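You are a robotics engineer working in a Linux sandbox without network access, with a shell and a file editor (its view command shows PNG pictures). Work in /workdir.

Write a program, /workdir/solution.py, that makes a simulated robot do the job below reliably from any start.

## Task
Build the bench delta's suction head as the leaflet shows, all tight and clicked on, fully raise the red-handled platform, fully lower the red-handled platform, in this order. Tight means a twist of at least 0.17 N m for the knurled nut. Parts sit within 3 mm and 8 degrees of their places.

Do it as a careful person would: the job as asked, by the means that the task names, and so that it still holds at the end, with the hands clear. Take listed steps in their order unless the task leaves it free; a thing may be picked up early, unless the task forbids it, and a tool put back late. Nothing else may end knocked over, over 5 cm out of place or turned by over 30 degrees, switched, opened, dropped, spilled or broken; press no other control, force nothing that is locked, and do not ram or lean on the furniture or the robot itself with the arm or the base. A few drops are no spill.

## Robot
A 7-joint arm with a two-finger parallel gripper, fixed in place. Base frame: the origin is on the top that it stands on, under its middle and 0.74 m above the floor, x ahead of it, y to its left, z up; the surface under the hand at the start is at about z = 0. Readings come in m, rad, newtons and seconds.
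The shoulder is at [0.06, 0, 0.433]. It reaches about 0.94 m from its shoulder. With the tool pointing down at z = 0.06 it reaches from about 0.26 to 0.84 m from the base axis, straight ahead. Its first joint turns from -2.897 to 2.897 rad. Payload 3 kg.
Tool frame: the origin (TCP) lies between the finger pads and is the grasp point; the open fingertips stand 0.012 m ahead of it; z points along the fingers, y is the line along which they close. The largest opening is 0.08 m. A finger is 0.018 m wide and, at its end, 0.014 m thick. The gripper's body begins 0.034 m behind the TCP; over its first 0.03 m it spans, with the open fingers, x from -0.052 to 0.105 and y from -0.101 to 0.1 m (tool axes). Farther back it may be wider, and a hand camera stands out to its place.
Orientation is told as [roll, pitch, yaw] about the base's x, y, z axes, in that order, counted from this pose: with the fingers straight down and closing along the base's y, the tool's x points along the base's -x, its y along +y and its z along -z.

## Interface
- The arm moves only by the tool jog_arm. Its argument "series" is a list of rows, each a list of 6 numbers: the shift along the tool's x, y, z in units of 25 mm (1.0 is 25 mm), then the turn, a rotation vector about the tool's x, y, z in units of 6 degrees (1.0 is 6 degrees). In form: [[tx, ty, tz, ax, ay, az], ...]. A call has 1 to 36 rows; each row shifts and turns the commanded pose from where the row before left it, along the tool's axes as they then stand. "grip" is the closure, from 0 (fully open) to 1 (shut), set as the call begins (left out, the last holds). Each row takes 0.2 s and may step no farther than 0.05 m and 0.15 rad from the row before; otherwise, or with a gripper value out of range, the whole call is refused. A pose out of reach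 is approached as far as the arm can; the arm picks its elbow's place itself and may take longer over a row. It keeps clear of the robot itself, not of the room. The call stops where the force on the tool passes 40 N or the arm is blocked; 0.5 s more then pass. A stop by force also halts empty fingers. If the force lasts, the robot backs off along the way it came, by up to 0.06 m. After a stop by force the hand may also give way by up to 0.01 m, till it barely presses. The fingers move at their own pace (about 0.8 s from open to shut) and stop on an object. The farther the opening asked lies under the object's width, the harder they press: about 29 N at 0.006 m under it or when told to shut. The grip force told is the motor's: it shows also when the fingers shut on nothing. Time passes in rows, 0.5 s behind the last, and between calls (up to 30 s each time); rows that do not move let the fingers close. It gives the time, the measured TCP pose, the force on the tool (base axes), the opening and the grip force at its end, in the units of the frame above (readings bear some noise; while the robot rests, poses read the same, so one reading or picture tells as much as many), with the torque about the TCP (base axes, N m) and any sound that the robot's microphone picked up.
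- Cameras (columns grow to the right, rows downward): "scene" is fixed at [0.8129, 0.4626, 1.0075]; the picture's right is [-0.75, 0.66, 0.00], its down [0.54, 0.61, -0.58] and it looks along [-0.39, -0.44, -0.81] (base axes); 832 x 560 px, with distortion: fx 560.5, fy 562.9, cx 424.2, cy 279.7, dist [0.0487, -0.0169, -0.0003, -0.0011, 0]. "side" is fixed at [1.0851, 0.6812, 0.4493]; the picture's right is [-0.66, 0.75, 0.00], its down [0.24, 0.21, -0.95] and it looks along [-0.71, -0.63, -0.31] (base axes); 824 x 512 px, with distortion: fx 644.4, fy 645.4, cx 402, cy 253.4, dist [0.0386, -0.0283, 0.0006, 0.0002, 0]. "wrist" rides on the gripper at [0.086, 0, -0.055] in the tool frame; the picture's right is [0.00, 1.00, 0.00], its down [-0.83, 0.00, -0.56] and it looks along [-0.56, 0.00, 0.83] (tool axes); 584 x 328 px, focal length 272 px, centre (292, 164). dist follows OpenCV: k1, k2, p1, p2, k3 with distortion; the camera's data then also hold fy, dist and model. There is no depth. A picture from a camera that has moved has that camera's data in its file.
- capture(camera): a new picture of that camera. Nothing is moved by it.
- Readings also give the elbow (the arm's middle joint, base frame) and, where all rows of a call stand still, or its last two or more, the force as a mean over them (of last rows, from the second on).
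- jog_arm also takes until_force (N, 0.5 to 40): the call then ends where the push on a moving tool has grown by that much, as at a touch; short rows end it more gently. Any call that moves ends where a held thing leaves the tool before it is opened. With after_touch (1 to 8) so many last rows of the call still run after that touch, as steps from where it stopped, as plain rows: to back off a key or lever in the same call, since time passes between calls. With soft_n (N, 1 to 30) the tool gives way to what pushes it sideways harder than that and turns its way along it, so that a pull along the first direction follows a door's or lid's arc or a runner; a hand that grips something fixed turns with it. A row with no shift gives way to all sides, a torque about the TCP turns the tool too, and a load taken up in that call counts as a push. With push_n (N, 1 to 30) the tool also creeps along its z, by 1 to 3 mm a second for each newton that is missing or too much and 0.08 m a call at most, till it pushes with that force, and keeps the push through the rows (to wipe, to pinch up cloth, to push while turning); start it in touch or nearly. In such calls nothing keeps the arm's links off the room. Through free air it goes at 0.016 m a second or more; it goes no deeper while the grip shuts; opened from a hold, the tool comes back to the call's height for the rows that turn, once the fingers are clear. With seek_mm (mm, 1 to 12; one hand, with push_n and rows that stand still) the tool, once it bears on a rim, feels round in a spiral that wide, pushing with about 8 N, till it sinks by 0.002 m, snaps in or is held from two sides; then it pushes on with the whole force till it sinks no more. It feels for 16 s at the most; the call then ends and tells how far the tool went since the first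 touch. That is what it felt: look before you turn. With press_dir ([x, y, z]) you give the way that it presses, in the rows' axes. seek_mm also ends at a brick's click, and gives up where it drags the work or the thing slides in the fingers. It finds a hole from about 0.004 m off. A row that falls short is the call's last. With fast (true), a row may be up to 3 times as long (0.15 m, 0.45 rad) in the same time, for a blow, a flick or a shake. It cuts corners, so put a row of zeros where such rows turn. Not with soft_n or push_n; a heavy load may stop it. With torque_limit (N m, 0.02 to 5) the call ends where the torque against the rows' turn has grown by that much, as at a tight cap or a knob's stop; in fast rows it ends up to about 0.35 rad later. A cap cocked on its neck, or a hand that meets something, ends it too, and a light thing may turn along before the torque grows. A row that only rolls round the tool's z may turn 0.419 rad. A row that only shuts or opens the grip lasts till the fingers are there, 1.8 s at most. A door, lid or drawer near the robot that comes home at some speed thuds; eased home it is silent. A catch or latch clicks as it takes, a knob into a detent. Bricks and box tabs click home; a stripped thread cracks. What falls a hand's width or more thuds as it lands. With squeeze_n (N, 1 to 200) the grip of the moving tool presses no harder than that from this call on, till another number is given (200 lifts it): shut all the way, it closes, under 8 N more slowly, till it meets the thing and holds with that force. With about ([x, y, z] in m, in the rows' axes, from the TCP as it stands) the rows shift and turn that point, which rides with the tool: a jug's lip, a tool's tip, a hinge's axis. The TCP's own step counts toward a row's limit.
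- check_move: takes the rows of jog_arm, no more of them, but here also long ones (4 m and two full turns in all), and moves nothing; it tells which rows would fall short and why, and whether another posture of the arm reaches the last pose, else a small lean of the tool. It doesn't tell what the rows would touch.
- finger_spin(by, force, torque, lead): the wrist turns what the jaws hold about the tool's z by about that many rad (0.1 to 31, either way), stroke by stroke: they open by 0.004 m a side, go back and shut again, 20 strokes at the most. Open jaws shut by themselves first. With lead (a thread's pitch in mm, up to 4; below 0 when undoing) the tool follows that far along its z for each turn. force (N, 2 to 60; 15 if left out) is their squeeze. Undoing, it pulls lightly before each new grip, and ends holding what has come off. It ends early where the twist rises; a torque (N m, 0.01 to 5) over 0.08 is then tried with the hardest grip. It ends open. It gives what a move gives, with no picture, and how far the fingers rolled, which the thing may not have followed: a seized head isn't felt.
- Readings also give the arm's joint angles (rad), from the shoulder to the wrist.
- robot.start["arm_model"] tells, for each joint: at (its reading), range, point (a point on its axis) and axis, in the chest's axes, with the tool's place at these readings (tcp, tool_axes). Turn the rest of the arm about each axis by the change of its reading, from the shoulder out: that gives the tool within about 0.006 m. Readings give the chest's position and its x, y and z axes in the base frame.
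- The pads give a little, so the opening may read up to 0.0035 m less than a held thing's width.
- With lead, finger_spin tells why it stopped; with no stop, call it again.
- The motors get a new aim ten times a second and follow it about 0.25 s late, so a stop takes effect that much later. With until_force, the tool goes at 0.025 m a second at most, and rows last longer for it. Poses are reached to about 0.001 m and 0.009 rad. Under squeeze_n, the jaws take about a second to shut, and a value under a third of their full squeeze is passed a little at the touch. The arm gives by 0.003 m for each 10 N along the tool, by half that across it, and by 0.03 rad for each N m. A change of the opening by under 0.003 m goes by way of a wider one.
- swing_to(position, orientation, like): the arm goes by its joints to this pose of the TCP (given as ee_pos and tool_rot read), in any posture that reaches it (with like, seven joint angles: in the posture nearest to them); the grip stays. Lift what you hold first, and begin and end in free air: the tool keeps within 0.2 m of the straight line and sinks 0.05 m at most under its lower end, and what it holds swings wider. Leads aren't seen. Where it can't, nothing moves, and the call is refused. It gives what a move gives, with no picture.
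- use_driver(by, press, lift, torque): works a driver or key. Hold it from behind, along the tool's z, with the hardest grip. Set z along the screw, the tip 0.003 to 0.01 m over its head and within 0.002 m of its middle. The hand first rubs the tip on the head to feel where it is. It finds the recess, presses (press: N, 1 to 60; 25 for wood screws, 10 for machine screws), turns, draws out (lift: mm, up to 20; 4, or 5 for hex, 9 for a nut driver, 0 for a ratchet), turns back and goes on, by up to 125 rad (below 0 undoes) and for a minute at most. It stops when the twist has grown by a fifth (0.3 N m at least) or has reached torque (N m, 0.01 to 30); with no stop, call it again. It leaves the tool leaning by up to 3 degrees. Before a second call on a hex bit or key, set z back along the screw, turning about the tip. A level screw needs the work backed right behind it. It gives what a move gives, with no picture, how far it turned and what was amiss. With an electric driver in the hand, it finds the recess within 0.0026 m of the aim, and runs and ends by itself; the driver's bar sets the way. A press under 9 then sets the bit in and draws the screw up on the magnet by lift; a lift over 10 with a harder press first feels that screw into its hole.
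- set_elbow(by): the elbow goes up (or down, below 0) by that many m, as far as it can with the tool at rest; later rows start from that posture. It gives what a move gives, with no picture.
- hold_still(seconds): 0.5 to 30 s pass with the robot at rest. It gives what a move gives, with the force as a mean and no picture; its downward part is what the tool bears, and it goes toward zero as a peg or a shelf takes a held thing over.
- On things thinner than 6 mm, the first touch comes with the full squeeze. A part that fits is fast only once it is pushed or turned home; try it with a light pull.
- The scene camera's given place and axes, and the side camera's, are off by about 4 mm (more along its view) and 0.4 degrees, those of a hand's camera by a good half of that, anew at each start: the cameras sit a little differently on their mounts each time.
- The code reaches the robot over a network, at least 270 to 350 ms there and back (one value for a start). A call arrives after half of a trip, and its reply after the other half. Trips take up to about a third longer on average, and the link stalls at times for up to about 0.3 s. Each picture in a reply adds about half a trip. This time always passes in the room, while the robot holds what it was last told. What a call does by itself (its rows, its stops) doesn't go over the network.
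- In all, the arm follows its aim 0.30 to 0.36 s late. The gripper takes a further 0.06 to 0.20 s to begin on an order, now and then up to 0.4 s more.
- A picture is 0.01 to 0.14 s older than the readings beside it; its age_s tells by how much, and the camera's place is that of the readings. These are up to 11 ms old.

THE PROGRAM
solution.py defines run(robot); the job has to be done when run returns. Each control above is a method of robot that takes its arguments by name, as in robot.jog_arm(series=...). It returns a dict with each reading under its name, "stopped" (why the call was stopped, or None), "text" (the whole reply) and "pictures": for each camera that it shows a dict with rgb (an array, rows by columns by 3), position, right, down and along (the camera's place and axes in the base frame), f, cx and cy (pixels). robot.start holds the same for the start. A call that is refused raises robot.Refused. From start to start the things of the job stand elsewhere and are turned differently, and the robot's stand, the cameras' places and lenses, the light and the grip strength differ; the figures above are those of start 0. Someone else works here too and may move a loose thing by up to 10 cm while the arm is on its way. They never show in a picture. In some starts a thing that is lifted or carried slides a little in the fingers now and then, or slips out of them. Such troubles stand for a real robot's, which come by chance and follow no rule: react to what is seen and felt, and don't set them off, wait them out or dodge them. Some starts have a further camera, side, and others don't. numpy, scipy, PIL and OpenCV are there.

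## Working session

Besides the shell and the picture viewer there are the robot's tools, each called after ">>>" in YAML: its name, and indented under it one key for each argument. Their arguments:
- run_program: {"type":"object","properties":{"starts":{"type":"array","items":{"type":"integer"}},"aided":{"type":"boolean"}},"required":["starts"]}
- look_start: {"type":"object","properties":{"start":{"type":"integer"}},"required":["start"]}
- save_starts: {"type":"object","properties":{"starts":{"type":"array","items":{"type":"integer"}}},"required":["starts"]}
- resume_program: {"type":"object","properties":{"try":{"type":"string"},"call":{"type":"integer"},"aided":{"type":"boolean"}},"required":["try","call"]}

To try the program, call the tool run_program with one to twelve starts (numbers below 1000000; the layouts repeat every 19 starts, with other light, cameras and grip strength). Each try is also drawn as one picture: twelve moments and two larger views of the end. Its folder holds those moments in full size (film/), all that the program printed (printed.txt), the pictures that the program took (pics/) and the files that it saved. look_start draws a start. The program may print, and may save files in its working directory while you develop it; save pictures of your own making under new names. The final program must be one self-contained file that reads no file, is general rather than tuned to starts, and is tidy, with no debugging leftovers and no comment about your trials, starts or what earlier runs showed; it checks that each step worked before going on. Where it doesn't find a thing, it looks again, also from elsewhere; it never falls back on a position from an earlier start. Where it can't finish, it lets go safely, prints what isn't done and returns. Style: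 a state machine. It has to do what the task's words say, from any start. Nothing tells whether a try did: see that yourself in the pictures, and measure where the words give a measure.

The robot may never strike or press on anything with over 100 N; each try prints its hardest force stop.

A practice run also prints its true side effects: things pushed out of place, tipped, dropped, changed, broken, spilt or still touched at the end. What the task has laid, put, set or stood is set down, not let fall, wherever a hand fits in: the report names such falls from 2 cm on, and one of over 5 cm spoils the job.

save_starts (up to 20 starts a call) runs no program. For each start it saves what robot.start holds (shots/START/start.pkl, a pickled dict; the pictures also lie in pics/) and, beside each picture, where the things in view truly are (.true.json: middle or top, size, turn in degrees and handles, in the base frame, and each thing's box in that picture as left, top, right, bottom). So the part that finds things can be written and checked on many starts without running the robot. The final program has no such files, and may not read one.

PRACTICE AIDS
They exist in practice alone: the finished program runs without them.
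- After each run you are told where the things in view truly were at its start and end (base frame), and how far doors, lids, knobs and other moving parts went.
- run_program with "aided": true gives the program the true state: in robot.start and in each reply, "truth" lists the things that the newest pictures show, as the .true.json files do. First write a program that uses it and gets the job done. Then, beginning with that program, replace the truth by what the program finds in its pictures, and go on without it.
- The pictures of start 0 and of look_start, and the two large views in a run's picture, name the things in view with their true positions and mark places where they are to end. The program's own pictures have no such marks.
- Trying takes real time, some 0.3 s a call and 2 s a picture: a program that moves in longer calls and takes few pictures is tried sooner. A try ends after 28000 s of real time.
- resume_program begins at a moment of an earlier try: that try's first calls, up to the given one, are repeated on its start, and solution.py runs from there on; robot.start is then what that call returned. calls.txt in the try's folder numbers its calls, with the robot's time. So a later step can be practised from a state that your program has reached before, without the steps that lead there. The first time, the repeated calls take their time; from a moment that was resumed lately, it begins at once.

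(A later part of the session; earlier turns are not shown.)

```bash
cd /workdir; cat src/f_arm.py src/e_terrain.py
```

```text
from e_terrain import *  #dev

# ----------------------------------------------------------------------- arm

WRIST_CAMERA = Pose([0.0856, 0.0, -0.0541], [[0, -0.827, -0.562], [1, 0, 0], [0, -0.562, 0.827]])
STILL = [0.0] * 6
POST = vec(-0.16, 0.165, 0.0)       # it rises from the robot's own stand


class Trouble(Exception):
    """A step did not go as planned."""


class NoWay(Trouble):
    """The arm can't get to a place."""


class Bumped(Trouble):
    """The arm has met something on its way through what seemed free air."""


class Slipped(Trouble):
    """The held part has left the fingers."""


class Arm:
    """Moves the arm, and keeps the last readings and the commanded pose."""

    def __init__(self, robot):
        self.robot = robot
        self.reading = robot.start
        self.kin = Kinematics(robot.start)
        self.aim = self.pose
        self.load = np.zeros((0, 3))        # outline of what is held, in the tool frame
        self.mount = np.zeros(7)            # correction of the wrist camera's place
        self.clicked = False
        self.shunned = np.zeros((0, 7))     # postures that the arm has failed to get to
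        self.dice = np.random.default_rng(0)
        self.offsets = []                   # between the tool's readings and the camera's
        self.cast = colour_cast(np.float32(robot.start["pictures"]["wrist"]["rgb"]))

    @property
    def pose(self):
        turned = Rotation.from_euler("xyz", self.reading["tool_rot"]).as_matrix()
        return Pose(self.reading["ee_pos"], turned @ TOOL_DOWN)

    @property
    def joints(self):
        return np.array(self.reading["joint angles"])

    @property
    def gap(self):
        return self.reading["finger_gap"]

    @property
    def stopped(self):
        return self.reading["stopped"] or ""

    def call(self, control, **arguments):
        self.reading = getattr(self.robot, control)(**arguments)
        before, self.aim = self.aim, self.pose
        self.clicked |= any(sound in str(self.reading.get("heard")) for sound in ("snap", "click"))
        if len(self.load) and ("left the tool" in self.stopped or self.gap < 0.003):
            self.load = self.load[:0]
            raise Slipped("the part slipped out of the fingers")
        return before

    def view(self, picture):
        """A wrist picture as a View in the frame of the tool's readings."""
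        tool = Pose(picture["position"], np.column_stack([picture[k] for k in ("right", "down", "along")]))
        tool = tool @ WRIST_CAMERA.inverse()
        self.offsets.append(self.pose.p - tool.p)
        offset = np.median(self.offsets, axis=0)
        picture = {**picture, "position": picture["position"] + offset}
        return View(picture, self.mount, tool.shifted(offset), self.gap, self.cast)

    def look(self):
        return self.view(self.robot.capture(camera="wrist")["pictures"]["wrist"])

    def feel(self, goal, force=5, step=0.005):
        """Goes slowly towards a pose till it touches something; gives the distance that is left."""
        self.jog(goal, step, until_force=force)
        return float(np.linalg.norm(self.pose.p - goal.p))

    def grip(self, gap, **options):
        self.aim = self.call("jog_arm", series=[STILL], grip=float(np.clip(1 - gap / 0.08, 0, 1)), **options)

    def jog(self, goal, step=0.02, **options):
        """Goes straight to a pose; tells whether it got there without a stop."""
        way, twist = goal.p - self.aim.p, rotvec_of(self.aim.R.T @ goal.R)
        count = int(np.clip(np.ceil(max(np.linalg.norm(way) / step, np.linalg.norm(twist) / 0.1)), 1, 36))
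        rows = [np.concatenate([way @ self.aim.R @ turn(twist * i / count) / 0.025, twist / np.radians(6)]) / count
                for i in range(count)]
        start = self.call("jog_arm", series=np.array(rows).tolist(), **options)
        if "on the row's line" in self.stopped:
            share = (self.pose.p - start.p) @ way / max(way @ way, 1e-12)
            self.aim = Pose(start.p + share * way, start.R @ turn(share * twist))
        elif not self.stopped and np.linalg.norm(self.pose.p - goal.p) < 0.006:
            self.aim = goal
            return True
        return False

    def reach(self, goal, step=0.015):
        """Goes to a pose in free air, and makes up for what the arm falls short by."""
        if not self.jog(goal, step):
            raise Trouble(self.stopped or "a pose was out of reach")
        for _ in range(2):
            if np.linalg.norm(self.pose.p - goal.p) > 0.0004 or np.linalg.norm(rotvec_of(self.pose.R.T @ goal.R)) > 0.008:
                self.aim = self.pose
                self.jog(goal, step)

    def shift(self, way, step=0.02, **options):
        return self.jog(self.aim.shifted(way), step, **options)

    def swing(self, q, splits=3):
        """Goes to a posture by the joints; what is refused as a whole is tried in halves."""
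        goal = self.kin.pose(q)
        try:
            self.call("swing_to", position=goal.p.tolist(), like=q.tolist(),
                      orientation=Rotation.from_matrix(goal.R @ TOOL_DOWN).as_euler("xyz").tolist())
        except self.robot.Refused:
            if not splits:
                raise
            self.swing((self.joints + q) / 2, splits - 1)
            self.swing(q, splits - 1)
        if self.stopped:
            raise Bumped(self.stopped)
        self.aim = goal

    # ---- planning

    def hand_points(self, gap=None):
        return np.vstack([finger_points(self.gap if gap is None else gap, 0.03), BODY_COARSE, self.load])

    def link_clearance(self, q, terrain, margin=0.024):
        """For each posture, the least room under the forearm and the wrist."""
        _, _, points, axes = self.kin.chain(q)
        elbow, wrist, hinge = points[:, 3], points[:, 4], axes[:, 5]
        links = np.stack([elbow, (elbow + wrist) / 2, wrist + 0.06 * hinge, wrist - 0.06 * hinge], axis=1)
        room = terrain.clearance(links, 0.064 + margin) - 0.06
        room[flat(links - self.kin.shoulder) < 0.18] = 1.0      # there stands only the arm's own column
        return room.min(axis=1)

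    def clearance(self, q, terrain, margin=0.024):
        """For each posture, the least room under the hand with its load, and under the links."""
        p, R, _, _ = self.kin.chain(q)
        hand = self.hand_points() @ R.transpose(0, 2, 1) + p[:, None]
        return np.minimum(terrain.clearance(hand, margin).min(axis=1), self.link_clearance(q, terrain, margin))

    def posture(self, poses, terrain, roll_room=0.0):
        """The best way to hold the first pose and to go on from it to the others: cost and joints."""
        ways = np.array([self.kin.postures(pose) for pose in poses])
        ways = ways[:, ~np.isnan(ways).any(axis=(0, 2))]
        q = ways[0]
        if not len(q):
            return np.inf, None
        room = self.kin.room(ways).min(axis=0)
        points = self.kin.chain(q)[2]
        elbow = points[:, 3] - self.kin.shoulder
        post = flat(np.linspace(points[:, 3], points[:, 4], 4) - POST).min(axis=0)
        aside = unit(np.cross(poses[0].p - self.kin.shoulder, UP))
        cost = ((0.02 / room).sum(axis=1) + 3 * np.abs(elbow @ aside) + 6 * np.maximum(0, -elbow[:, 2])
                + np.abs(q) @ vec(0, 0, 0.1, 0, 0.08, 0, 0) + 0.2 * np.ptp(ways, axis=0).max(axis=1)
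                + 15 * np.maximum(0, 0.17 - post) + 2 * (np.abs(q[:, None] - self.shunned).max(axis=2) < 0.3).sum(axis=1)
                + 2 * np.maximum(0, roll_room - room[:, 6]) + 0.04 * np.abs(q - self.joints).max(axis=1))
        best = np.argsort(cost)[:12]
        free = np.minimum(self.clearance(q[best], terrain), self.link_clearance(ways[-1, best], terrain, 0.016))
        cost = cost[best] + np.where(free < 0.008, np.inf, 0)
        return cost.min(), q[best][cost.argmin()]

    def approach(self, goal, terrain, rise, roll_room=0.0):
        """The best posture in free air from which a pose is reached straight down: cost and joints."""
        rise = max(rise, 0.013 - terrain.clearance(goal.world(self.hand_points()), 0.032).min())
        return self.posture([goal.shifted(UP * rise), goal], terrain, roll_room)

    def raised(self, q, z, terrain):
        """A free posture like q with the tool at least at the height z."""
        pose = self.kin.pose(q)
        out = (pose.p - self.kin.shoulder) * vec(1, 1, 0)
        place = pose.p + UP * max(0.0, z - pose.p[2])
        ways = [self.kin.postures(Pose(place + shift, pose.R))
                for shift in (np.zeros(3), unit(out) * np.clip(flat(out), 0.35, 0.65) - out)]
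        cost = np.concatenate([np.linalg.norm(way - q, axis=1) + 0.03 / self.kin.room(way).min(axis=1) + 0.4 * i
                               for i, way in enumerate(ways)])
        best = np.vstack(ways)[np.argsort(cost)[:min(20, np.isfinite(cost).sum())]]
        return np.vstack([best[self.clearance(best, terrain) > 0.008], q])[0]

    def detours(self, start, goal, terrain):
        """Free postures with the fingers downward, scattered round the middle of a swing."""
        q = (start + goal) / 2 + self.dice.normal(size=(1500, 7)) * vec(0.4, 0.3, 0.4, 0.3, 0.6, 0.4, 0.3)
        p, R, _, _ = self.kin.chain(q)
        q = q[(self.kin.room(q).min(axis=1) > 0.1) & (np.abs(p[:, 2] - 0.33) < 0.1) & (R[:, 2, 2] < -0.7)]
        return q[self.clearance(q, terrain) > 0.02][:40]

    def route_cost(self, route, terrain):
        path = np.vstack([np.linspace(a, b, int(np.abs(b - a).max() / 0.03) + 2) for a, b in zip(route, route[1:])])
        if self.clearance(path, terrain, margin=0.016).min() < 0.005:
            return np.inf
        length = np.abs(np.diff(route, axis=0)).max(axis=1).sum()
        return length + 0.5 * len(route) + 6 * self.kin.chain(path)[0][:, 2].max()

    def routes(self, goal, terrain):
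        """Lists of postures that lead to the goal in free air, the shortest and lowest first."""
        start = self.joints
        options = [[start, goal]]
        for z in (0.15, 0.42, 0.33, 0.25):
            up, over = self.raised(start, z, terrain), self.raised(goal, z, terrain)
            options += [[start, up, goal], [start, over, goal], [start, up, over, goal]]
        costs = [self.route_cost(route, terrain) for route in options]
        if np.isfinite(costs).sum() < 3:
            for via in self.detours(start, goal, terrain):
                options += [[start, via, goal], [start, up, via, over, goal]]
                costs += [self.route_cost(route, terrain) for route in options[-2:]]
        return [options[i][1:] for i in np.argsort(costs) if np.isfinite(costs[i])]

    def legs(self, start, goal):
        """Splits a swing so that each piece keeps near its own straight line."""
        p = self.kin.chain(np.linspace(start, goal, 11))[0]
        stray = np.linalg.norm(p - np.linspace(p[0], p[-1], 11), axis=1).max()
        if stray < 0.12 and p[:, 2].min() > min(p[0, 2], p[-1, 2]) - 0.03:
            return [goal]
        return self.legs(start, (start + goal) / 2) + self.legs((start + goal) / 2, goal)

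    def rise(self, terrain):
        """Goes straight up till the hand is in free air."""
        lack = 0.012 - self.clearance(self.joints[None], terrain)[0]
        if 0.005 < lack < 0.5:
            self.feel(self.aim.shifted(UP * lack), 15, 0.012)

    def travel(self, goal, terrain):
        """Goes to a posture, over and round what stands on the table."""
        self.rise(terrain)
        for attempt in range(3):
            for route in self.routes(goal, terrain)[attempt:attempt + 1]:
                try:
                    for stop in route:
                        for q in self.legs(self.joints, stop):
                            if np.abs(q - self.joints).max() > 0.002:
                                self.swing(q)
                    return
                except self.robot.Refused:
                    continue
                except Bumped:
                    self.shunned = np.vstack([self.shunned, goal])
                    raise
        raise NoWay("no free way to the next place")

    def take_up(self, options, terrain):
        """Goes to the cheapest of several postures, each given as (cost, joints, label); gives its label."""
        for cost, q, label in sorted(options, key=lambda option: option[0])[:4]:
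            if np.isfinite(cost):
                try:
                    self.travel(q, terrain)
                    return label
                except NoWay:
                    continue
        raise NoWay("no free way to the next place")
from d_kinematics import *  #dev

# ------------------------------------------------------------------ clearance


def box_points(x, y, z, spacing):
    """A grid of points that fills a box."""
    sides = [np.linspace(low, high, int(np.ceil((high - low) / spacing - 1e-6)) + 1) for low, high in (x, y, z)]
    return np.stack(np.meshgrid(*sides), axis=-1).reshape(-1, 3)


def finger_points(gap, spacing=0.0046):
    g = gap / 2
    one = np.vstack([box_points((-0.009, 0.009), (g, g + 0.014), (-0.010, 0.012), spacing),
                     box_points((-0.011, 0.011), (g + 0.006, g + 0.022), (-0.022, -0.022), spacing)])
    return np.vstack([one, one * vec(1, -1, 1)])


def body_points(spacing):
    return np.vstack([box_points((-0.022, 0.022), (-0.101, 0.101), (-0.034, -0.034), spacing),
                      box_points((-0.028, 0.028), (-0.101, 0.101), (-0.065, -0.065), 2 * spacing),
                      box_points((-0.032, 0.032), (-0.101, 0.101), (-0.1, -0.1), 2 * spacing),
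                      box_points((-0.052, -0.04), (-0.02, 0.02), (-0.06, -0.036), spacing),
                      box_points((0.04, 0.09), (-0.025, 0.025), (-0.038, -0.038), spacing),
                      box_points((0.105, 0.105), (-0.025, 0.025), (-0.07, -0.045), spacing),
                      ring(0.05, -0.14, 12)[0], ring(0.05, -0.2, 12)[0]])


BODY_FINE, BODY_COARSE = body_points(0.012), body_points(0.026)


class Terrain:
    """How high things stand within a square of the table, on a grid."""

    def __init__(self, centre, half, cell):
        self.corner, self.cell = centre[:2] - half, cell
        self.height = np.zeros((int(2 * half / cell),) * 2, np.float32)
        self.grown = {}

    def grid(self, z=0.0):
        steps = np.arange(len(self.height)) * self.cell
        x, y = np.meshgrid(self.corner[0] + steps, self.corner[1] + steps)
        return np.dstack([x, y, np.full_like(x, z)])

    def cells(self, points):
        return np.round((points[..., :2] - self.corner) / self.cell).astype(np.int32)

    def at(self, layer, points):
        index = np.clip(self.cells(points), 0, len(self.height) - 1)
        return layer[index[..., 1], index[..., 0]]

    def footprint(self, points):
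        layer = np.zeros(self.height.shape, np.uint8)
        return cv2.fillConvexPoly(layer, cv2.convexHull(self.cells(points)), 1) > 0

    def add(self, points):
        """Enters something that fills the outline of these points, up to the highest of them."""
        self.height = np.maximum(self.height, self.footprint(points) * np.float32(points[:, 2].max()))

    def clearance(self, points, margin):
        """How far each point is over all that stands within the margin round it."""
        if margin not in self.grown:
            self.grown[margin] = cv2.dilate(self.height, disc(margin / self.cell))
        return points[..., 2] - self.at(self.grown[margin], points)

    def lack(self, tool, gaps, margin=0.002):
        """How much higher the hand must be to stay clear of everything, at each of these openings."""
        fingers = min(self.clearance(tool.world(finger_points(gap)), margin).min() for gap in gaps)
        body = self.clearance(tool.world(BODY_FINE), 2 * margin + 0.002).min()
        return float(max(0.0, 0.001 - fingers, 0.002 - body))


def disc(radius):
    return cv2.getStructuringElement(cv2.MORPH_ELLIPSE, (2 * int(round(radius)) + 1,) * 2)
```

```bash
cd /workdir; cat src/i_bench.py src/j_looking.py
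```

```text
from h_parts import *  #dev

# --------------------------------------------------------------------- bench

STAND = box_corners((-0.205, 0.153), (-0.14, 0.218), (0.105,))
COLUMN = ring(0.095, 0.5, 16, (0.06, 0.0))[0]
WALL_GAP = 0.265
HANDLE_BLOCK = box_corners((0.06, 0.116), (-0.009, 0.009), (0.018,))
SEATS = {"gasket": 0.0, "manifold": 0.005, "ejector": 0.017, "filter": 0.017,
         "nut": 0.031, "muffler": 0.049, "cup": 0.049}      # heights of the parts' feet over the platform


def seat_of(kind, stud):
    """The pose of a mounted part in the platform's frame."""
    return Pose(Platform.studs[stud] + UP * (SEATS[kind] + SHAPES[kind].height / 2), turn_z(STUD_ANGLES[0]))


class Bench:
    """What is known of the table and of the things on it."""

    def __init__(self, shoulder):
        self.shoulder = shoulder
        self.plan = Terrain(np.zeros(3), 1.1, 0.01)
        self.blue = np.zeros(self.plan.height.shape, bool)
        self.platform = None
        self.outline = Platform()
        self.leaflet = None
        self.surveyed = False
        self.overviews = []     # pictures of the table from above, the newest first
        self.mounted = []       # shape and pose of each part on the platform, in its frame
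        self.sighted = []       # doubt, kind and place of what may be a loose part
        self.ruled_out = []     # kind and place of what turned out to be none

    def note_table(self, view):
        tone, shown = view.tones_at(self.plan.grid())
        self.blue |= cv2.morphologyEx(np.uint8(is_table(tone) & shown), cv2.MORPH_OPEN, disc(1)) > 0

    @property
    def on_table(self):
        """The cells of the plan within the table's outline."""
        cells = max(blobs(self.blue), key=len, default=np.zeros((1, 2), int))
        return self.plan.footprint(self.plan.grid()[cells[:, 1], cells[:, 0]])

    def from_wall(self, points):
        """How far points are at least from the wall, which runs behind both the leaflet and the robot."""
        if self.leaflet is None:
            return np.ones(points.shape[:-1])
        ways = [(points - anchor) @ self.leaflet.R for anchor in (self.leaflet.p, self.shoulder)]
        return np.max([WALL_GAP + way[..., 0] - 0.17 * np.abs(way[..., 1]) for way in ways], axis=0)

    def open_ground(self, view, grid):
        """Which points of a grid on the table the picture shows, and not too flatly."""
        bodies = [np.vstack([STAND, STAND * vec(1, 1, 0)]), np.vstack([COLUMN * vec(1, 1, 0.5), COLUMN * vec(1, 1, 0.2)])]
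        if self.platform is not None:
            top = np.vstack([ring(0.072, STUD_LENGTH, 12)[0], HANDLE_BLOCK])
            bodies.append(self.platform.world(np.vstack([ring(0.124, -0.138, 6)[0], ring(0.124, -0.118, 6)[0], top])))
        if self.leaflet is not None:
            board = Leaflet().face(vec(-1.04, 1.04), vec(0, 1)[:, None])
            bodies.append(self.leaflet.world(np.vstack([board + vec(0.01, 0, 0), board[:2] - vec(Leaflet.BASE, 0, 0)])))
        in_front = [points for points in bodies if (view.camera().local(points)[:, 2] > 0.01).all()]
        shown = view.pick(view.clear_of(in_front), view.project(grid)) > 0
        return shown & (flat(grid - view.eye) < 1.1 * view.eye[2])

    def note_parts(self, view):
        """Enters and returns what a picture shows of loose parts."""
        patch = Terrain(view.eye, 1.1 * view.eye[2], 0.002)
        on_table = cv2.dilate(np.uint8(self.on_table), disc(1))
        fresh = [(doubt + flat(place - view.eye), kind, place)
                 for doubt, kind, place in sightings(view, patch, self.open_ground(view, patch.grid(0.012)))
                 if self.plan.at(on_table, place)
                 and not any(kind == other and flat(place - there) < 0.012 for other, there in self.ruled_out)]
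        kept = []
        for doubt, kind, place in sorted(fresh + self.sighted, key=lambda item: item[0]):
            if not any(kind == other and flat(place - there) < 0.9 * SHAPES[kind].radius + 0.005 for _, other, there in kept):
                kept.append((doubt, kind, place))
        self.sighted = kept
        return fresh

    def forget(self, place, radius):
        self.sighted = [item for item in self.sighted if flat(item[2] - place) > radius]

    def rule_out(self, kind, place):
        self.ruled_out.append((kind, place))
        self.sighted = [item for item in self.sighted if item[1] != kind or flat(item[2] - place) > 0.012]

    def stud_top(self, stud):
        return self.platform.world(Platform.studs[stud] + UP * STUD_LENGTH)

    def enter(self, kind, stud):
        """Notes that a part now sits on a stud."""
        self.mounted.append((SHAPES[kind], seat_of(kind, stud)))
        self.outline.covered[... if is_star(kind) else stud] = SEATS[kind] + SHAPES[kind].height

    def terrain(self, centre=np.zeros(3), half=1.1, cell=0.008, floor=LOOSE_HEIGHT, handle=True):
        """Heights of the fixtures and of what is mounted, over a level floor."""
        terrain = Terrain(centre, half, cell)
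        terrain.height += floor if self.surveyed else Leaflet.LENGTH
        for points in (STAND, COLUMN, ring(0.015, 1.5, 16, POST[:2])[0]):
            terrain.add(points)
        if self.leaflet is not None:
            terrain.height[self.from_wall(terrain.grid()) < 0] = 1.5
            for along in np.linspace(0.1, 1.0, 10):
                edge = Leaflet().face(vec(-1.04, 1.04), along) + vec(0.025, 0, 0)
                back = edge * vec(0, 1, 1) - vec(Leaflet.BASE + 0.01, 0, 0)
                terrain.add(self.leaflet.world(np.vstack([edge, back])))
        if self.platform is not None:
            pieces = [ring(0.124, -0.118, 6)[0], ring(0.098, -0.063, 18)[0], ring(0.071, 0, 6, start=np.pi / 6)[0]]
            pieces += [box_corners((0, out), (-0.026, 0.026), (top,)) @ turn_z(a).T
                       for a in STUD_ANGLES for out, top in ((0.13, -0.078), (0.105, -0.048), (0.085, -0.018))]
            pieces += [ring(STUD_RADIUS, STUD_LENGTH, 8, stud[:2])[0] for stud in Platform.studs]
            pieces += [HANDLE_BLOCK] * handle
            pieces += [pose.world(shape.hull()) for shape, pose in self.mounted]
            for points in pieces:
                terrain.add(self.platform.world(points))
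        return terrain

    @property
    def level(self):
        """The height of the table, as the arm's readings have it."""
        return self.platform.p[2] - PLATFORM_HEIGHT

    def ground(self, centre, views, part=None):
        """A fine map of the heights round a place on the table, without the part that is to be taken."""
        terrain = self.terrain(centre, 0.2, 0.002, floor=0.0)
        grid = terrain.grid(0.009)
        height = np.full(grid.shape[:2], LOOSE_HEIGHT, np.float32)
        for view in reversed(views):
            shown = self.open_ground(view, grid)
            own = np.zeros_like(shown)
            if part is not None:
                for piece in part.shape.pieces():
                    own |= terrain.footprint(view.on_level(view.project(part.pose.world(piece)), 0.009))
                own = cv2.dilate(np.uint8(own), disc(1)) > 0
            height[shown] = relief(view.tones_at(grid)[0], own, terrain.cell)[shown]
        terrain.height = np.maximum(terrain.height, height) + np.float32(self.level)
        own = 0.0 if part is None else part.shape.radius + 0.008
        for doubt, kind, place in self.sighted:
            if kind == "nut" and doubt < 1.0 and flat(place - centre) > own:
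                terrain.add(ring(0.011, 0.024, 8, place[:2])[0])
        return terrain

    def free_spots(self, near, radius):
        """Places on the bare table for a part of this radius, with room all round, the best first."""
        grid, fixtures = self.plan.grid(), self.terrain(floor=0.0)
        bare = self.blue & (fixtures.at(fixtures.height, grid) < 0.01)
        for doubt, kind, place in self.sighted:
            bare &= (doubt > 1.0) | (flat(grid - place) > SHAPES[kind].radius + 0.008)
        room = cv2.distanceTransform(np.uint8(bare), cv2.DIST_L2, 3) * self.plan.cell - radius
        spare = cv2.distanceTransform(np.uint8(bare | ~self.on_table), cv2.DIST_L2, 3) * self.plan.cell
        toward_post = unit((grid - self.shoulder)[..., :2]) @ unit((POST - self.shoulder)[:2])
        cost = (4 * np.maximum(0, toward_post - 0.6) + 10 * np.maximum(0, 0.12 - spare)
                + 10 * np.maximum(0, 0.06 - room) + 10 * np.maximum(0, 0.3 - self.from_wall(grid))
                + 6 * np.maximum(0, np.abs(flat(grid - self.shoulder) - 0.47) - 0.1)
                + flat(grid - near) + 1e3 * (room < 0.02))
        while cost.min() < 1e3:
            spot = grid.reshape(-1, 3)[cost.argmin()]
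            cost += 1e3 * (flat(grid - spot) < 0.07)
            yield spot
from i_bench import *  #dev

# ------------------------------------------------------------------- looking

YAWS = np.radians(np.arange(0, 360, 15))


class Gone(Trouble):
    """A part is not where it was taken to be."""


class PlatformLost(Trouble):
    """The platform is not where it was."""


def facing(pose):
    """The yaw of a tool pose, as tool_axes takes it."""
    return bearing(np.cross(pose.R[:, 1], UP))


class Scout:
    """Takes the wrist camera to where it sees what is needed."""

    def __init__(self, arm, bench):
        self.arm, self.bench = arm, bench

    def look_at(self, point, distance, lean, unlike=(), apart=np.radians(70)):
        """A picture of the point, from a side that differs from those of the views in unlike."""
        arm, terrain = self.arm, self.bench.terrain()
        outward = bearing(point - arm.kin.shoulder)
        options = []
        for farther, other_lean in ((0, 0), (0.04, 0), (0, 0.35), (0.08, 0), (0.08, 0.6), (0.16, 0.3), (0.25, 0.7)):
            for yaw in YAWS[::2] + outward:
                tool = Pose(np.zeros(3), tool_axes(yaw, lean + other_lean))
                camera = tool @ WRIST_CAMERA
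                tool = tool.shifted(point - (distance + farther) * camera.axis - camera.p)
                cost, q = arm.posture([tool], terrain)
                likeness = sum(max(0, 1 - abs(wrap(yaw - facing(view.tool))) / apart) for view in unlike)
                options.append((cost + 2 * likeness + 6 * farther + other_lean, q, tool))
            if min(option[0] for option in options) < 1.3:
                break
        arm.take_up(options, terrain)
        return arm.look()

    def sweep(self, near, radius, height, least):
        """Pictures from above, one after the other, till the table round a place has been shown."""
        bench, plan = self.bench, self.bench.plan
        grid = plan.grid()
        reach, from_wall = flat(grid - bench.shoulder), bench.from_wall(grid)
        todo = (reach < 0.9) & (from_wall > 0.15) & ~plan.footprint(STAND) & (flat(grid - near) < radius)
        if bench.platform is not None:
            todo &= flat(grid - bench.platform.p) > 0.13
        spots = (reach > 0.28) & (reach < 0.72) & (from_wall > 0.25)
        for _ in range(24):
            on_table = bench.on_table
            gain = cv2.filter2D(np.float32(todo & on_table), -1, np.float32(disc(0.5 * height / plan.cell)))
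            gain *= spots & (cv2.erode(np.uint8(on_table), disc(0.15 / plan.cell)) > 0)
            if gain.max() < least:
                return
            spot = grid.reshape(-1, 3)[np.argmax(gain / (1 + flat(grid - self.arm.pose.p)))]
            spots &= flat(grid - spot) > 0.4 * height
            todo &= flat(grid - spot) > 0.3 * height
            try:
                view = self.look_at(spot, height, np.radians(-25))
            except NoWay:
                continue
            bench.note_table(view)
            bench.overviews = [view] + bench.overviews[:11]
            shown = cv2.erode(np.uint8(bench.open_ground(view, grid)), disc(2)) > 0
            todo &= ~(shown & (flat(grid - view.eye) < 0.8 * height))
            yield view

    def calibrate(self):
        """Measures the platform from several sides, and with it how the wrist camera sits."""
        bench, views = self.bench, []
        for lean, distance in ((-25, 0.2), (0, 0.2), (-20, 0.17), (15, 0.2), (-25, 0.26)):
            view = self.look_at(bench.platform.p + UP * 0.02, distance, np.radians(lean), views[-3:])
            _, pose = slide(bench.outline, bench.platform, view, 0.015)
            bench.platform = fit(bench.outline, pose, [view], vec(0.005, 0.005, 0, 0, 0, 0.03), (5, 3))
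            views.append(view)
        bench.platform = fit(bench.outline, bench.platform, views, vec(0.005, 0.005, 0.001, 0, 0, 0.03),
                             (10, 8, 6, 4, 3, 2, 1.5, 1.5),
                             mount_spread=vec(0.003, 0.003, 0.004, 0.005, 0.005, 0.005, 0.003))
        if support(bench.outline, bench.platform, views)[0] < 0.4:
            raise PlatformLost("the close pictures don't bear out the platform's place")

    def check_platform(self, view):
        """Brings the platform's pose up to date with a close picture."""
        bench = self.bench
        view = view.without([bench.platform.world(pose.world(piece))
                             for shape, pose in bench.mounted if isinstance(shape, Lathe) for piece in shape.pieces()])
        poses = [fit(bench.outline, bench.platform, [view], vec(0.0005, 0.0005, 0, 0, 0, 0.005), (3, 2, 1.5)),
                 fit(bench.outline, slide(bench.outline, bench.platform, view, 0.008, 2.0)[1], [view],
                     vec(0.003, 0.003, 0, 0, 0, 0.05), (8, 5, 3, 2, 1.5))]
        shares = [support(bench.outline, pose, [view])[0] - 0.08 * i for i, pose in enumerate(poses)]
        note("platform", np.round(shares, 2), [np.round(bench.platform.local(pose.p)[:2] * 1000, 1) for pose in poses])  #dev
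        if max(shares) < 0.3:
            raise PlatformLost("the platform is not where it was")
        bench.platform = poses[np.argmax(shares)]

    def over_seat(self, kind, stud, view):
        """How far a part that is on a stud stands over its seat; infinite where none is seen."""
        seat = self.bench.platform @ seat_of(kind, stud)
        spread = vec(0.0004, 0.0004, 0.001, 0, 0, 0)
        poses = [fit(SHAPES[kind], seat.shifted(UP * z), [view], spread, (2, 1.5)) for z in np.arange(0, 0.0121, 0.0015)]
        merits = [merit(kind, pose, [view]) for pose in poses]
        note("over seat", np.round(merits, 2), round((poses[np.argmax(merits)].p[2] - seat.p[2]) * 1000, 1))  #dev
        return poses[np.argmax(merits)].p[2] - seat.p[2] if max(merits) > 0.4 else np.inf

    def examine(self, kind, place):
        """Looks closely at what may be a part of this kind; gives the Part, or None."""
        views = []
        for distance, lean in ((0.22, -22), (0.16, 0), (0.16, -12), (0.15, 10)):
            views.insert(0, self.look_at(place, distance, np.radians(lean), views))
            near = [there for _, other, there in self.bench.note_parts(views[0])
                    if other == kind and flat(there - place) < SHAPES[kind].radius + 0.008]
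            if len(views) == 1:
                place = min(near, key=lambda there: flat(there - place), default=place)
            found = locate(kind, place, views)
            note("examine", kind, len(views), [(round(m, 2), np.round(p.p, 4), round(np.degrees(p.tilt))) for m, p in found[:1]])  #dev
            if not found or min(found[0][0], merit(kind, found[0][1], views[:1]) + 0.1) < 0.4:
                return None
            best, part = found[0][0], Part(kind, found[0][1], views)
            place = part.pose.p
            if len(views) > 1 and best > 0.7 and part.upright:
                break
        rivals = [other for other in PALE if kind in PALE and other != kind]
        if any(rating > best for other in rivals for rating, _ in locate(other, place, views)[:1]):
            return None
        return part if best > 0.45 else None
```

```bash
cd /workdir; cat src/h_parts.py src/b_shapes.py; cat dev/rd.py dev/t36.py dev/summ.py
```

```text
from g_finding import *  #dev

# --------------------------------------------------------- finding the parts

FACE_AREAS = {"gasket": 38e-4, "manifold": 42e-4, "ejector": 6.5e-4, "filter": 3e-4,
              "nut": 4.8e-4, "muffler": 2.6e-4, "cup": 7.5e-4}
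PALE = ("nut", "muffler", "pedestal")
PEG_HEIGHT = 0.0155
LOOSE_HEIGHT = 0.042        # nothing that lies loose on the table is taller


class Part:
    """A part on the table, with the close pictures that show it."""

    def __init__(self, kind, pose, views):
        self.kind, self.shape, self.pose, self.views = kind, SHAPES[kind], pose, views

    @property
    def standing(self):
        """It rests on one of its ends, the right one or not."""
        return is_star(self.kind) or np.sin(self.pose.tilt) < 0.01

    @property
    def upright(self):
        return self.pose.tilt < (0.35 if is_star(self.kind) else 0.01)


def is_star(kind):
    return isinstance(SHAPES[kind], Star)


def opened(mask, kernel):
    return cv2.morphologyEx(np.uint8(mask), cv2.MORPH_OPEN, kernel) > 0


def closed(mask, kernel):
    return cv2.morphologyEx(np.uint8(mask), cv2.MORPH_CLOSE, kernel) > 0


def median_tones(tone, size):
    return cv2.medianBlur(np.uint8(np.clip(128 + 64 * tone, 0, 255)), size // 2 * 2 + 1) / 64 - 2


def sightings(view, patch, shown):
    """The patches of colour that may be parts, each as (doubt, kind, place)."""
    grid = patch.grid(0.012)
    tone = view.tones_at(grid)[0]
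    odd = np.linalg.norm(tone - median_tones(tone, int(0.07 / patch.cell)), axis=-1) > 0.17
    rough = np.abs(tone - median_tones(tone, int(0.014 / patch.cell)))[..., 0]
    inner = cv2.erode(np.uint8(shown), disc(1)) > 0
    smallest = disc(0.005 / patch.cell)
    found = []
    for kind, area in FACE_AREAS.items():
        mask = coloured(kind, tone) & shown & (odd | (kind not in PALE + ("cup",)))
        for blob in blobs(opened(closed(mask, smallest), smallest)):
            cells = blob[:, 1], blob[:, 0]
            doubt = abs(np.log(len(blob) * patch.cell ** 2 / area))
            if doubt > 1.2:
                continue
            if kind in PALE:
                light, middle = tone[cells][:, 0], np.argsort(flat(blob - blob.mean(axis=0)))
                dull = np.median(light) < 0.35
                if dull and (kind == "muffler" or np.percentile(rough[cells][middle[:len(blob) // 2]], 70) < 0.04):
                    continue
                pierced = np.median(light) - light[middle[:9]].mean() > 0.15
                doubt += 0.5 * dull + 0.7 * (not dull and pierced != (kind == "nut"))
            found.append((doubt + (not inner[cells].all()), kind, grid[cells].mean(axis=0)))
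    return found


def relief(tone, own, cell):
    """Heights for a picture laid onto the table: bare table, mat, peg or something taller.

    The cells marked own belong to a part that is left out; they take the height of the ground nearby.
    """
    table = is_table(tone) & ~coloured("ejector", tone)
    light = (tone - median_tones(tone, int(0.07 / cell)))[..., 0]
    flat_grey = (np.abs(tone[..., 2]) < 0.08) & (np.abs(tone[..., 1] - 0.1) < 0.3) & (light < 0.25) & (light > -0.6)
    mat = opened(~table & flat_grey, disc(0.004 / cell))
    mat = closed(cv2.dilate(np.uint8(mat), disc(1)), disc(0.016 / cell))
    height = np.where(mat, MAT_HEIGHT, 0.0)
    for blob in blobs(opened(~table & ~flat_grey & ~own, np.ones((2, 2), np.uint8))):
        small = len(blob) * cell ** 2 < 1e-4
        height[blob[:, 1], blob[:, 0]] = PEG_HEIGHT if small else LOOSE_HEIGHT - 0.004
    return np.maximum(height, PEG_HEIGHT * cv2.dilate(np.uint8(height == PEG_HEIGHT), disc(1)))


def colour_share(kind, pose, views):
    """The share of the part's bulk that has its colour in the pictures."""
    points = pose.world(SHAPES[kind].hull() * 0.8)
    shares = [view.tones_at(points) for view in views]
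    return np.mean([coloured(kind, tone)[shown].mean() for tone, shown in shares if shown.any()] or [0.0])


def open_end_signs(pose, views):
    """How much speaks for the muffler's open end being at the pose's foot: its hole, and the groove near it."""
    signs = 0.0
    for view in views:
        eye = pose.local(view.eye)

        def light(radius, z, span):
            return view.tones_at(pose.world(ring(radius, z, 12, start=bearing(eye) - span / 2, span=span)[0]))[0][:, 0].mean()

        if unit(eye)[2] < -0.35:
            signs += 3 * (light(0.006, -0.0107, 2 * np.pi) - light(0.002, -0.0107, 2 * np.pi) - 0.06)
        if flat(unit(eye)) > 0.45:
            side = np.array([light(0.0078, z, 1.4) for z in np.arange(-0.005, 0.0011, 0.0004)])
            signs += np.max((side[:-6] + side[6:]) / 2 - side[3:-3])
    return signs


def merit(kind, pose, views):
    """How well the pictures bear out that such a part lies there, from 0 to 1."""
    return support(SHAPES[kind], pose, views)[0] * min(1.0, 0.3 + colour_share(kind, pose, views))


def settle(kind, pose, views):
    """Fits a part as it can rest on the table: on one end, or else leaning or lying."""
    shape = SHAPES[kind]
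    pose = fit(shape, pose, views, vec(0.003, 0.003, 0.003, 0.2, 0.2, 0.1 * is_star(kind)), (4, 3, 2, 1.5))
    if kind == "muffler":
        pose = max(pose, pose @ END_OVER_END, key=lambda option: open_end_signs(option, views))
    elif kind not in ("nut", "cup") and pose.axis[2] < 0:
        pose = pose @ END_OVER_END
    if np.sin(pose.tilt) > (0.07 if is_star(kind) else 0.25):
        return pose
    level = turn_onto(pose.axis, UP * np.sign(pose.axis[2])) @ pose.R
    spread = vec(0.003, 0.003, 0.003, 0, 0, 0.05 * is_star(kind))
    return fit(shape, Pose(pose.p, level), views, spread, (2, 1.5))


def locate(kind, place, views):
    """Tries every stance of a part near a place; gives the fitted poses with their merits, the best first."""
    shape, first = SHAPES[kind], views[0]
    tries = []
    for R in shape.stances:
        rest = shape.rest_height(angle_between(R[:, 2], UP))
        start = Pose(first.on_level(first.project(place), rest + 0.004), R)
        pixel = first.project(slide(shape, start, first, 0.009)[1].p)
        poses = [Pose(first.on_level(pixel, rest + base), R) for base in shape.BASES]
        scores = [sum(view.agreement(*view.trace(shape, pose)[1:], 1.0).mean() for view in views) for pose in poses]
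        tries.append((max(scores), poses[np.argmax(scores)]))
    starts = [pose for _, pose in tries[:2] * (not is_star(kind)) + sorted(tries, key=lambda item: -item[0])[:5]]
    found = []
    for pose in (settle(kind, start, views) for start in starts):
        lift = pose.p[2] - shape.rest_height(pose.tilt)
        if -0.005 < lift < shape.BASES[-1] + 0.004:
            found.append((merit(kind, pose, views), pose))
    return sorted(found, key=lambda item: -item[0])
from a_geometry import *  #dev

# ------------------------------------------------------- shapes of the kit

STUD_CIRCLE = 0.052
STUD_RADIUS = 0.0038
STUD_LENGTH = 0.058
STUD_ANGLES = np.radians([60, 180, 300])     # counted from the red handle
PLATFORM_HEIGHT = 0.138
PLATFORM_APOTHEM = 0.0605
HOLE_RADIUS = 0.0045
MAT_HEIGHT = 0.008
END_OVER_END = Pose(np.zeros(3), np.diag([1, -1, -1]))


def ring(radius, z, count, centre=(0.0, 0.0), start=0.0, span=2 * np.pi):
    """Points of a level circle and their tangents."""
    a = start + (np.arange(count) + 0.5) * span / count
    zero = np.zeros(count)
    points = np.column_stack([centre[0] + radius * np.cos(a), centre[1] + radius * np.sin(a), zero + z])
    return points, np.column_stack([-np.sin(a), np.cos(a), zero])


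def segment(a, b, count):
    s = (np.arange(count)[:, None] + 0.5) / count
    return a + s * (b - a), np.tile(unit(b - a), (count, 1))


def flanks(radii, levels, eye, count, centre=(0.0, 0.0)):
    """The outline edges of an upright cone or cylinder as seen from eye."""
    middle = vec(*centre, 0.0)
    at_eye = radii[0] + (radii[1] - radii[0]) * (eye[2] - levels[0]) / (levels[1] - levels[0])
    if abs(at_eye) >= flat(eye - middle):
        return []
    spread = np.arccos(at_eye / flat(eye - middle))
    sides = [heading(bearing(eye - middle) + side * spread) for side in (-1, 1)]
    return [segment(*(middle + r * side + UP * z for r, z in zip(radii, levels)), count) for side in sides]


def joined(pieces):
    return tuple(np.concatenate(column) for column in zip(*pieces))


class Lathe:
    """A turned part, given in mm. Its frame lies at half height, with z towards the end that goes on top."""

    BASES = (0.0, MAT_HEIGHT / 2, MAT_HEIGHT)

    def __init__(self, profile, rims, bores):
        profile = np.array(profile) / 1000
        self.height = profile[-1, 1]
        self.radii, self.levels = profile[:, 0], profile[:, 1] - self.height / 2
        self.radius = self.radii.max()
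        self.rims = joined([ring(self.radii[i], self.levels[i], int(8 + 2400 * self.radii[i])) for i in rims])
        self.bores = [(end, ring(r / 1000, end * self.height / 2, 36)) for end, r in zip((-1, 1), bores) if r]
        self.stances = [np.eye(3), END_OVER_END.R] + [
            turn(heading(a) * tilt) for tilt in np.radians([35, 88]) for a in np.radians(np.arange(0, 360, 20))]

    def outline(self, eye):
        pieces = [self.rims] + [bore for end, bore in self.bores if end * unit(eye)[2] > 0.35]
        for i in np.flatnonzero(np.diff(self.levels) > 0.003):
            levels = self.levels[i:i + 2]
            pieces += flanks(self.radii[i:i + 2], levels, eye, int(700 * np.ptp(levels)) + 2)
        points, tangents = joined(pieces)
        steps = vec(0.0006, 0.0015, 0.003, 0.005, 0.008, 0.012, 0.017, 0.023)[:, None, None]
        sight = points + steps * unit(eye - points)
        wall = np.interp(sight[..., 2], self.levels, self.radii, left=0, right=0)
        seen = ~(flat(sight) < wall - 0.0002).any(axis=0)
        return points[seen], tangents[seen]

    def hull(self):
        return np.concatenate([ring(r, z, 16)[0] for r, z in zip(self.radii, self.levels)])

    def pieces(self):
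        """Convex pieces that make up the shape."""
        return [self.hull()]

    def rest_height(self, tilt):
        """Height of the middle over a level surface that the part touches."""
        return float(np.max(self.radii * np.sin(tilt) - self.levels * np.cos(tilt)))


def tube(radius, height, bore):
    profile = [(radius - 0.5, 0), (radius, 0.4), (radius, height - 0.4), (radius - 0.5, height)]
    return Lathe(profile, (1, 2), (bore, bore))


class Star:
    """A three-armed plate. Its frame lies at half height, with x along one arm."""

    ARM_HALF_WIDTH = 0.010
    EYE_RADIUS = 0.0118
    BASES = (0.0, MAT_HEIGHT, 0.014, 0.02)

    def __init__(self, height):
        self.height = height
        self.radius = STUD_CIRCLE + self.EYE_RADIUS
        w, neck = self.ARM_HALF_WIDTH, np.arcsin(self.ARM_HALF_WIDTH / self.EYE_RADIUS)
        root, end = 0.0165, STUD_CIRCLE - self.EYE_RADIUS * np.cos(neck)
        arm = joined([segment(vec(root, -w, 0), vec(end, -w, 0), 9),
                      ring(self.EYE_RADIUS, 0, 18, (STUD_CIRCLE, 0), neck - np.pi, 2 * (np.pi - neck)),
                      segment(vec(end, w, 0), vec(root, w, 0), 9),
                      segment(vec(root, w, 0), turn_z(2 * np.pi / 3) @ vec(root, -w, 0), 5)])
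        thirds = [turn_z(k * 2 * np.pi / 3) for k in range(3)]
        self.edge = joined([(arm[0] @ R.T, arm[1] @ R.T) for R in thirds])
        self.stances = [turn_z(a) for a in np.radians(np.arange(0, 120, 4))]
        self.holes = np.array([R @ vec(STUD_CIRCLE, 0, 0) for R in thirds] + [np.zeros(3)])

    def outline(self, eye):
        points, tangents = self.edge
        facing = np.sum(np.cross(tangents, UP) * unit(eye - points), axis=1) > 0.1
        near = np.sign(eye[2]) * self.height / 2
        return joined([(points + UP * near, tangents), (points[facing] - UP * near, tangents[facing])]
                      + [ring(HOLE_RADIUS, near, 12, hole[:2]) for hole in self.holes])

    def hull(self):
        return np.concatenate([self.edge[0] + UP * side * self.height / 2 for side in (-1, 1)])

    def pieces(self):
        return [np.vstack([ring(self.EYE_RADIUS, z, 12, centre)[0] for centre in ((0, 0), hole[:2])
                           for z in (-self.height / 2, self.height / 2)]) for hole in self.holes[:3]]

    def rest_height(self, tilt):
        return self.height / 2 + 0.6 * self.radius * np.sin(tilt)


class Platform:
    """The delta's platform. Its frame lies in the middle of its top, with x towards the handle."""

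    studs = np.array([STUD_CIRCLE * heading(a) for a in STUD_ANGLES] + [np.zeros(3)])

    def __init__(self):
        self.covered = np.zeros(4)      # how far up each stud is hidden by parts

    def outline(self, eye):
        pieces = []
        for k in range(6):
            middle = PLATFORM_APOTHEM * heading(np.radians(30 + 60 * k))
            along = 0.026 * heading(np.radians(120 + 60 * k))
            pieces.append(segment(middle - along, middle + along, 18))
        for stud, covered in zip(self.studs, self.covered):
            low, high = covered + 0.003, STUD_LENGTH - 0.003
            if high > low:
                pieces += flanks([STUD_RADIUS] * 2, (low, high), eye, int(250 * (high - low)) + 2, stud[:2])
                away = bearing(stud - eye)
                pieces.append(ring(STUD_RADIUS - 0.001, STUD_LENGTH, 5, stud[:2], away - 1, 2))
        return joined(pieces)


class Leaflet:
    """The leaning board. Its frame lies in the middle of its foot, with x towards the reader."""

    WIDTH, LENGTH, LEAN, BASE = 0.42, 0.297, np.radians(30), 0.2

    def face(self, across, along):
        """Points of the board, by shares of its half width and of its length."""
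        across, along = np.broadcast_arrays(across, along)
        return np.stack([-along * self.LENGTH * np.sin(self.LEAN), across * self.WIDTH / 2,
                         along * self.LENGTH * np.cos(self.LEAN)], axis=-1).reshape(-1, 3)

    def outline(self, eye):
        corners = self.face(vec(-1, 1, 1, -1), vec(0, 0, 1, 1))
        return joined([segment(corners[k - 1], corners[k], 24) for k in range(4)])


SHAPES = {
    "gasket": Star(0.005),
    "manifold": Star(0.012),
    "ejector": tube(13.2, 14, 4.3),
    "filter": tube(8.65, 14, 4.3),
    "nut": Lathe([(7.5, 0), (7.5, 2.3), (11.4, 2.4), (11.4, 12.5), (10.9, 12.9)], (0, 2, 3), (4.1, 4.1)),
    "muffler": tube(7.8, 21.4, 0),
    "cup": Lathe([(7.7, 0), (7.7, 9), (13.2, 13.2), (10, 16.5), (14, 19.8), (10, 23), (14.75, 28.3)],
                 (0, 2, 4, 6), (4.2, 0)),
    "pedestal": tube(14, 12, 2.5),
}
"""loads the data of a dev run"""
import sys; sys.path.insert(0,'/workdir/dev')
from common import *
from z_job import *
import re
np.set_printoptions(precision=4,suppress=True,linewidth=200,legacy='1.25')
class Run:
    def __init__(s,name):
        d=s.d=pickle.load(open(f'/workdir/runs/{name}/data.pkl','rb'))
        class R:
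            start=d['start']
            class Refused(Exception): pass
        s.job=j=Job(R); s.arm,s.bench,s.hand=j.arm,j.bench,j.hand; s.arm.mount[:]=d['mount']; b=s.bench; b.platform=Pose(*d['platform']); b.leaflet=d['leaflet'] and Pose(*d['leaflet']); b.surveyed=True
        s.log={l['n']:l for l in d['log']}; s.calls={c[0]:c for c in d['calls']}; s.V={}
        s.text=open(f'/workdir/runs/{name}/log.txt').read()
        end=int(re.search(r'>> MEASURE.*call (\d+)',s.text).group(1))
        P=d['start']['pictures']; s.fixed=[View(P[c]) for c in ('scene','side') if c in P]
        b.overviews=[s.view(n) for n in s.log if n<=end][::-1]
        for v in s.fixed+b.overviews: b.note_table(v)
    def sight(s):
        for v in s.bench.overviews: s.bench.note_parts(v)
    def view(s,n):
        if n not in s.V:
            l=s.log[n]; keep=s.arm.reading; s.arm.reading=l['reading']; s.V[n]=s.arm.view({**l['pic'],'rgb':cv2.imdecode(l['pic']['rgb'],1)}); s.arm.reading=keep
        return s.V[n]
    def at(s,n): s.arm.reading=s.calls[n][3]; s.arm.aim=s.arm.pose
    def pics(s,a,b): return [n for n in s.log if a<n<=b]
    def show(s,a,b):
        for n in range(a,b+1):
            if n in s.calls:
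                _,name,k,r=s.calls[n]
                if name!='capture': print(n,name,{x:y for x,y in k.items() if x not in('series','like','position','orientation','press_dir')},r['ee_pos'],np.round(r['tool_rot'],2),r['wrist_force'],r['finger_gap'],(r['stopped'] or '')[:60],r.get('heard') or '')
def hmap(t,top=0.045): return cv2.applyColorMap(np.uint8(np.clip(t.height/top,0,1)*255),cv2.COLORMAP_VIRIDIS)[::-1].copy()
def small(v,k=0.6): return cv2.resize(np.uint8(v.rgb[...,::-1]),None,fx=k,fy=k,interpolation=cv2.INTER_AREA)
import j_looking,k_handling,collections
j_looking.note=k_handling.note=lambda *a:None
def part_at(r,c):
    """the Part that was to be picked at call c"""
    L=r.text.splitlines(); i=[k for k,l in enumerate(L) if l.startswith('>> PICK') and l.endswith(f'call {c}')][0]
    m=re.match(r'examine (\w+) (\d) .*array\(\[(.*?)\]',L[i-1]); V=[r.view(n) for n in r.pics(0,c)[::-1][:int(m.group(2))]]
    r.at(max(n for n in r.calls if n<=c)); return Part(m.group(1),locate(m.group(1),np.array(eval(m.group(3))),V)[0][1],V)
def mounted_upto(r,c):
    r.bench.mounted=[]; st=[m for m in re.finditer(r">> \w+ \[\('(\w+)', (\d)\)\] t \S+ call (\d+)",r.text) if int(m.group(3))<=c][-1]
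    for k,s in STEPS[:STEPS.index((st.group(1),int(st.group(2))))]: r.bench.enter(k,s)
def why(r,options):
    T=r.bench.terrain(); f=sorted([o for o in options if np.isfinite(o[0])],key=lambda o:o[0])
    return f'options {len(options)} finite {len(f)} routes {[len(r.arm.routes(o[1],T)) for o in f[:4]]} start clear {r.arm.clearance(r.arm.joints[None],T,0.016)[0]:.3f} best {[round(o[0],1) for o in f[:2]]}'
from rd import *
for n,c in ((21,200),(24,100),(24,132),(25,249),(30,49),(34,121),(37,244),(31,30),(33,29),(21,77)):
    r=Run(f'018_start{n}'); r.sight()
    c=min([int(m.group(1)) for m in re.finditer(r'>> PICK .* call (\d+)',r.text)],key=lambda x:abs(x-c))
    mounted_upto(r,c); p=part_at(r,c); t=time.time(); O=r.hand.grasp_options(p); t=time.time()-t
    s=''
    for o in sorted(O,key=lambda o:o[0])[:2]:
        tool,w,op=o[2]; s+=f' | {o[0]:.1f} yaw {np.degrees(facing(tool)):.0f} lean {np.degrees(np.arcsin(-tool.R[2,0])):.0f} w {w:.3f}+{op-w:.3f} tips {tool.p[2]-tip_depth(tool.R):.4f}'
    print(n,p.kind,why(r,O),f't {t:.1f}',s)
import sys,glob,re
for d in sorted(glob.glob(f'/workdir/runs/{sys.argv[1]}_start*'),key=lambda d:int(d.split('start')[1])):
    n=int(d.split('start')[1]); L=open(d+'/log.txt').read().splitlines(); last=''; out={}
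    for l in L:
        m=re.match(r">> (\w+) \[(.*)\] t (\S+) call (\d+)",l)
        if m: last=m; continue
        if re.match(r'[A-Z_]+: ',l) or 'Error' in l or l.startswith('set down') or 'crack' in l or 'its limit' in l or 'blocked' in l or 'thud' in l:
            t='set down' if l.startswith('set down') else 'thud' if 'thud' in l else 'limit '+l.split()[1] if 'its limit' in l else l.strip()[:52]
            out.setdefault((re.sub(r"[(') ]",'',last.group(2)),t),[]).append(last.group(4))
    ref=sum('REFUSED' in l for l in L)
    print(f'== {n} (L{n%19}) t={last.group(3)} ref {ref}',*['DONE' for l in L if l.startswith('The job')],'; '.join(f"{k[0]} c{v[0]}{'x%d'%len(v) if len(v)>1 else ''} {k[1]}" for k,v in out.items()))
```

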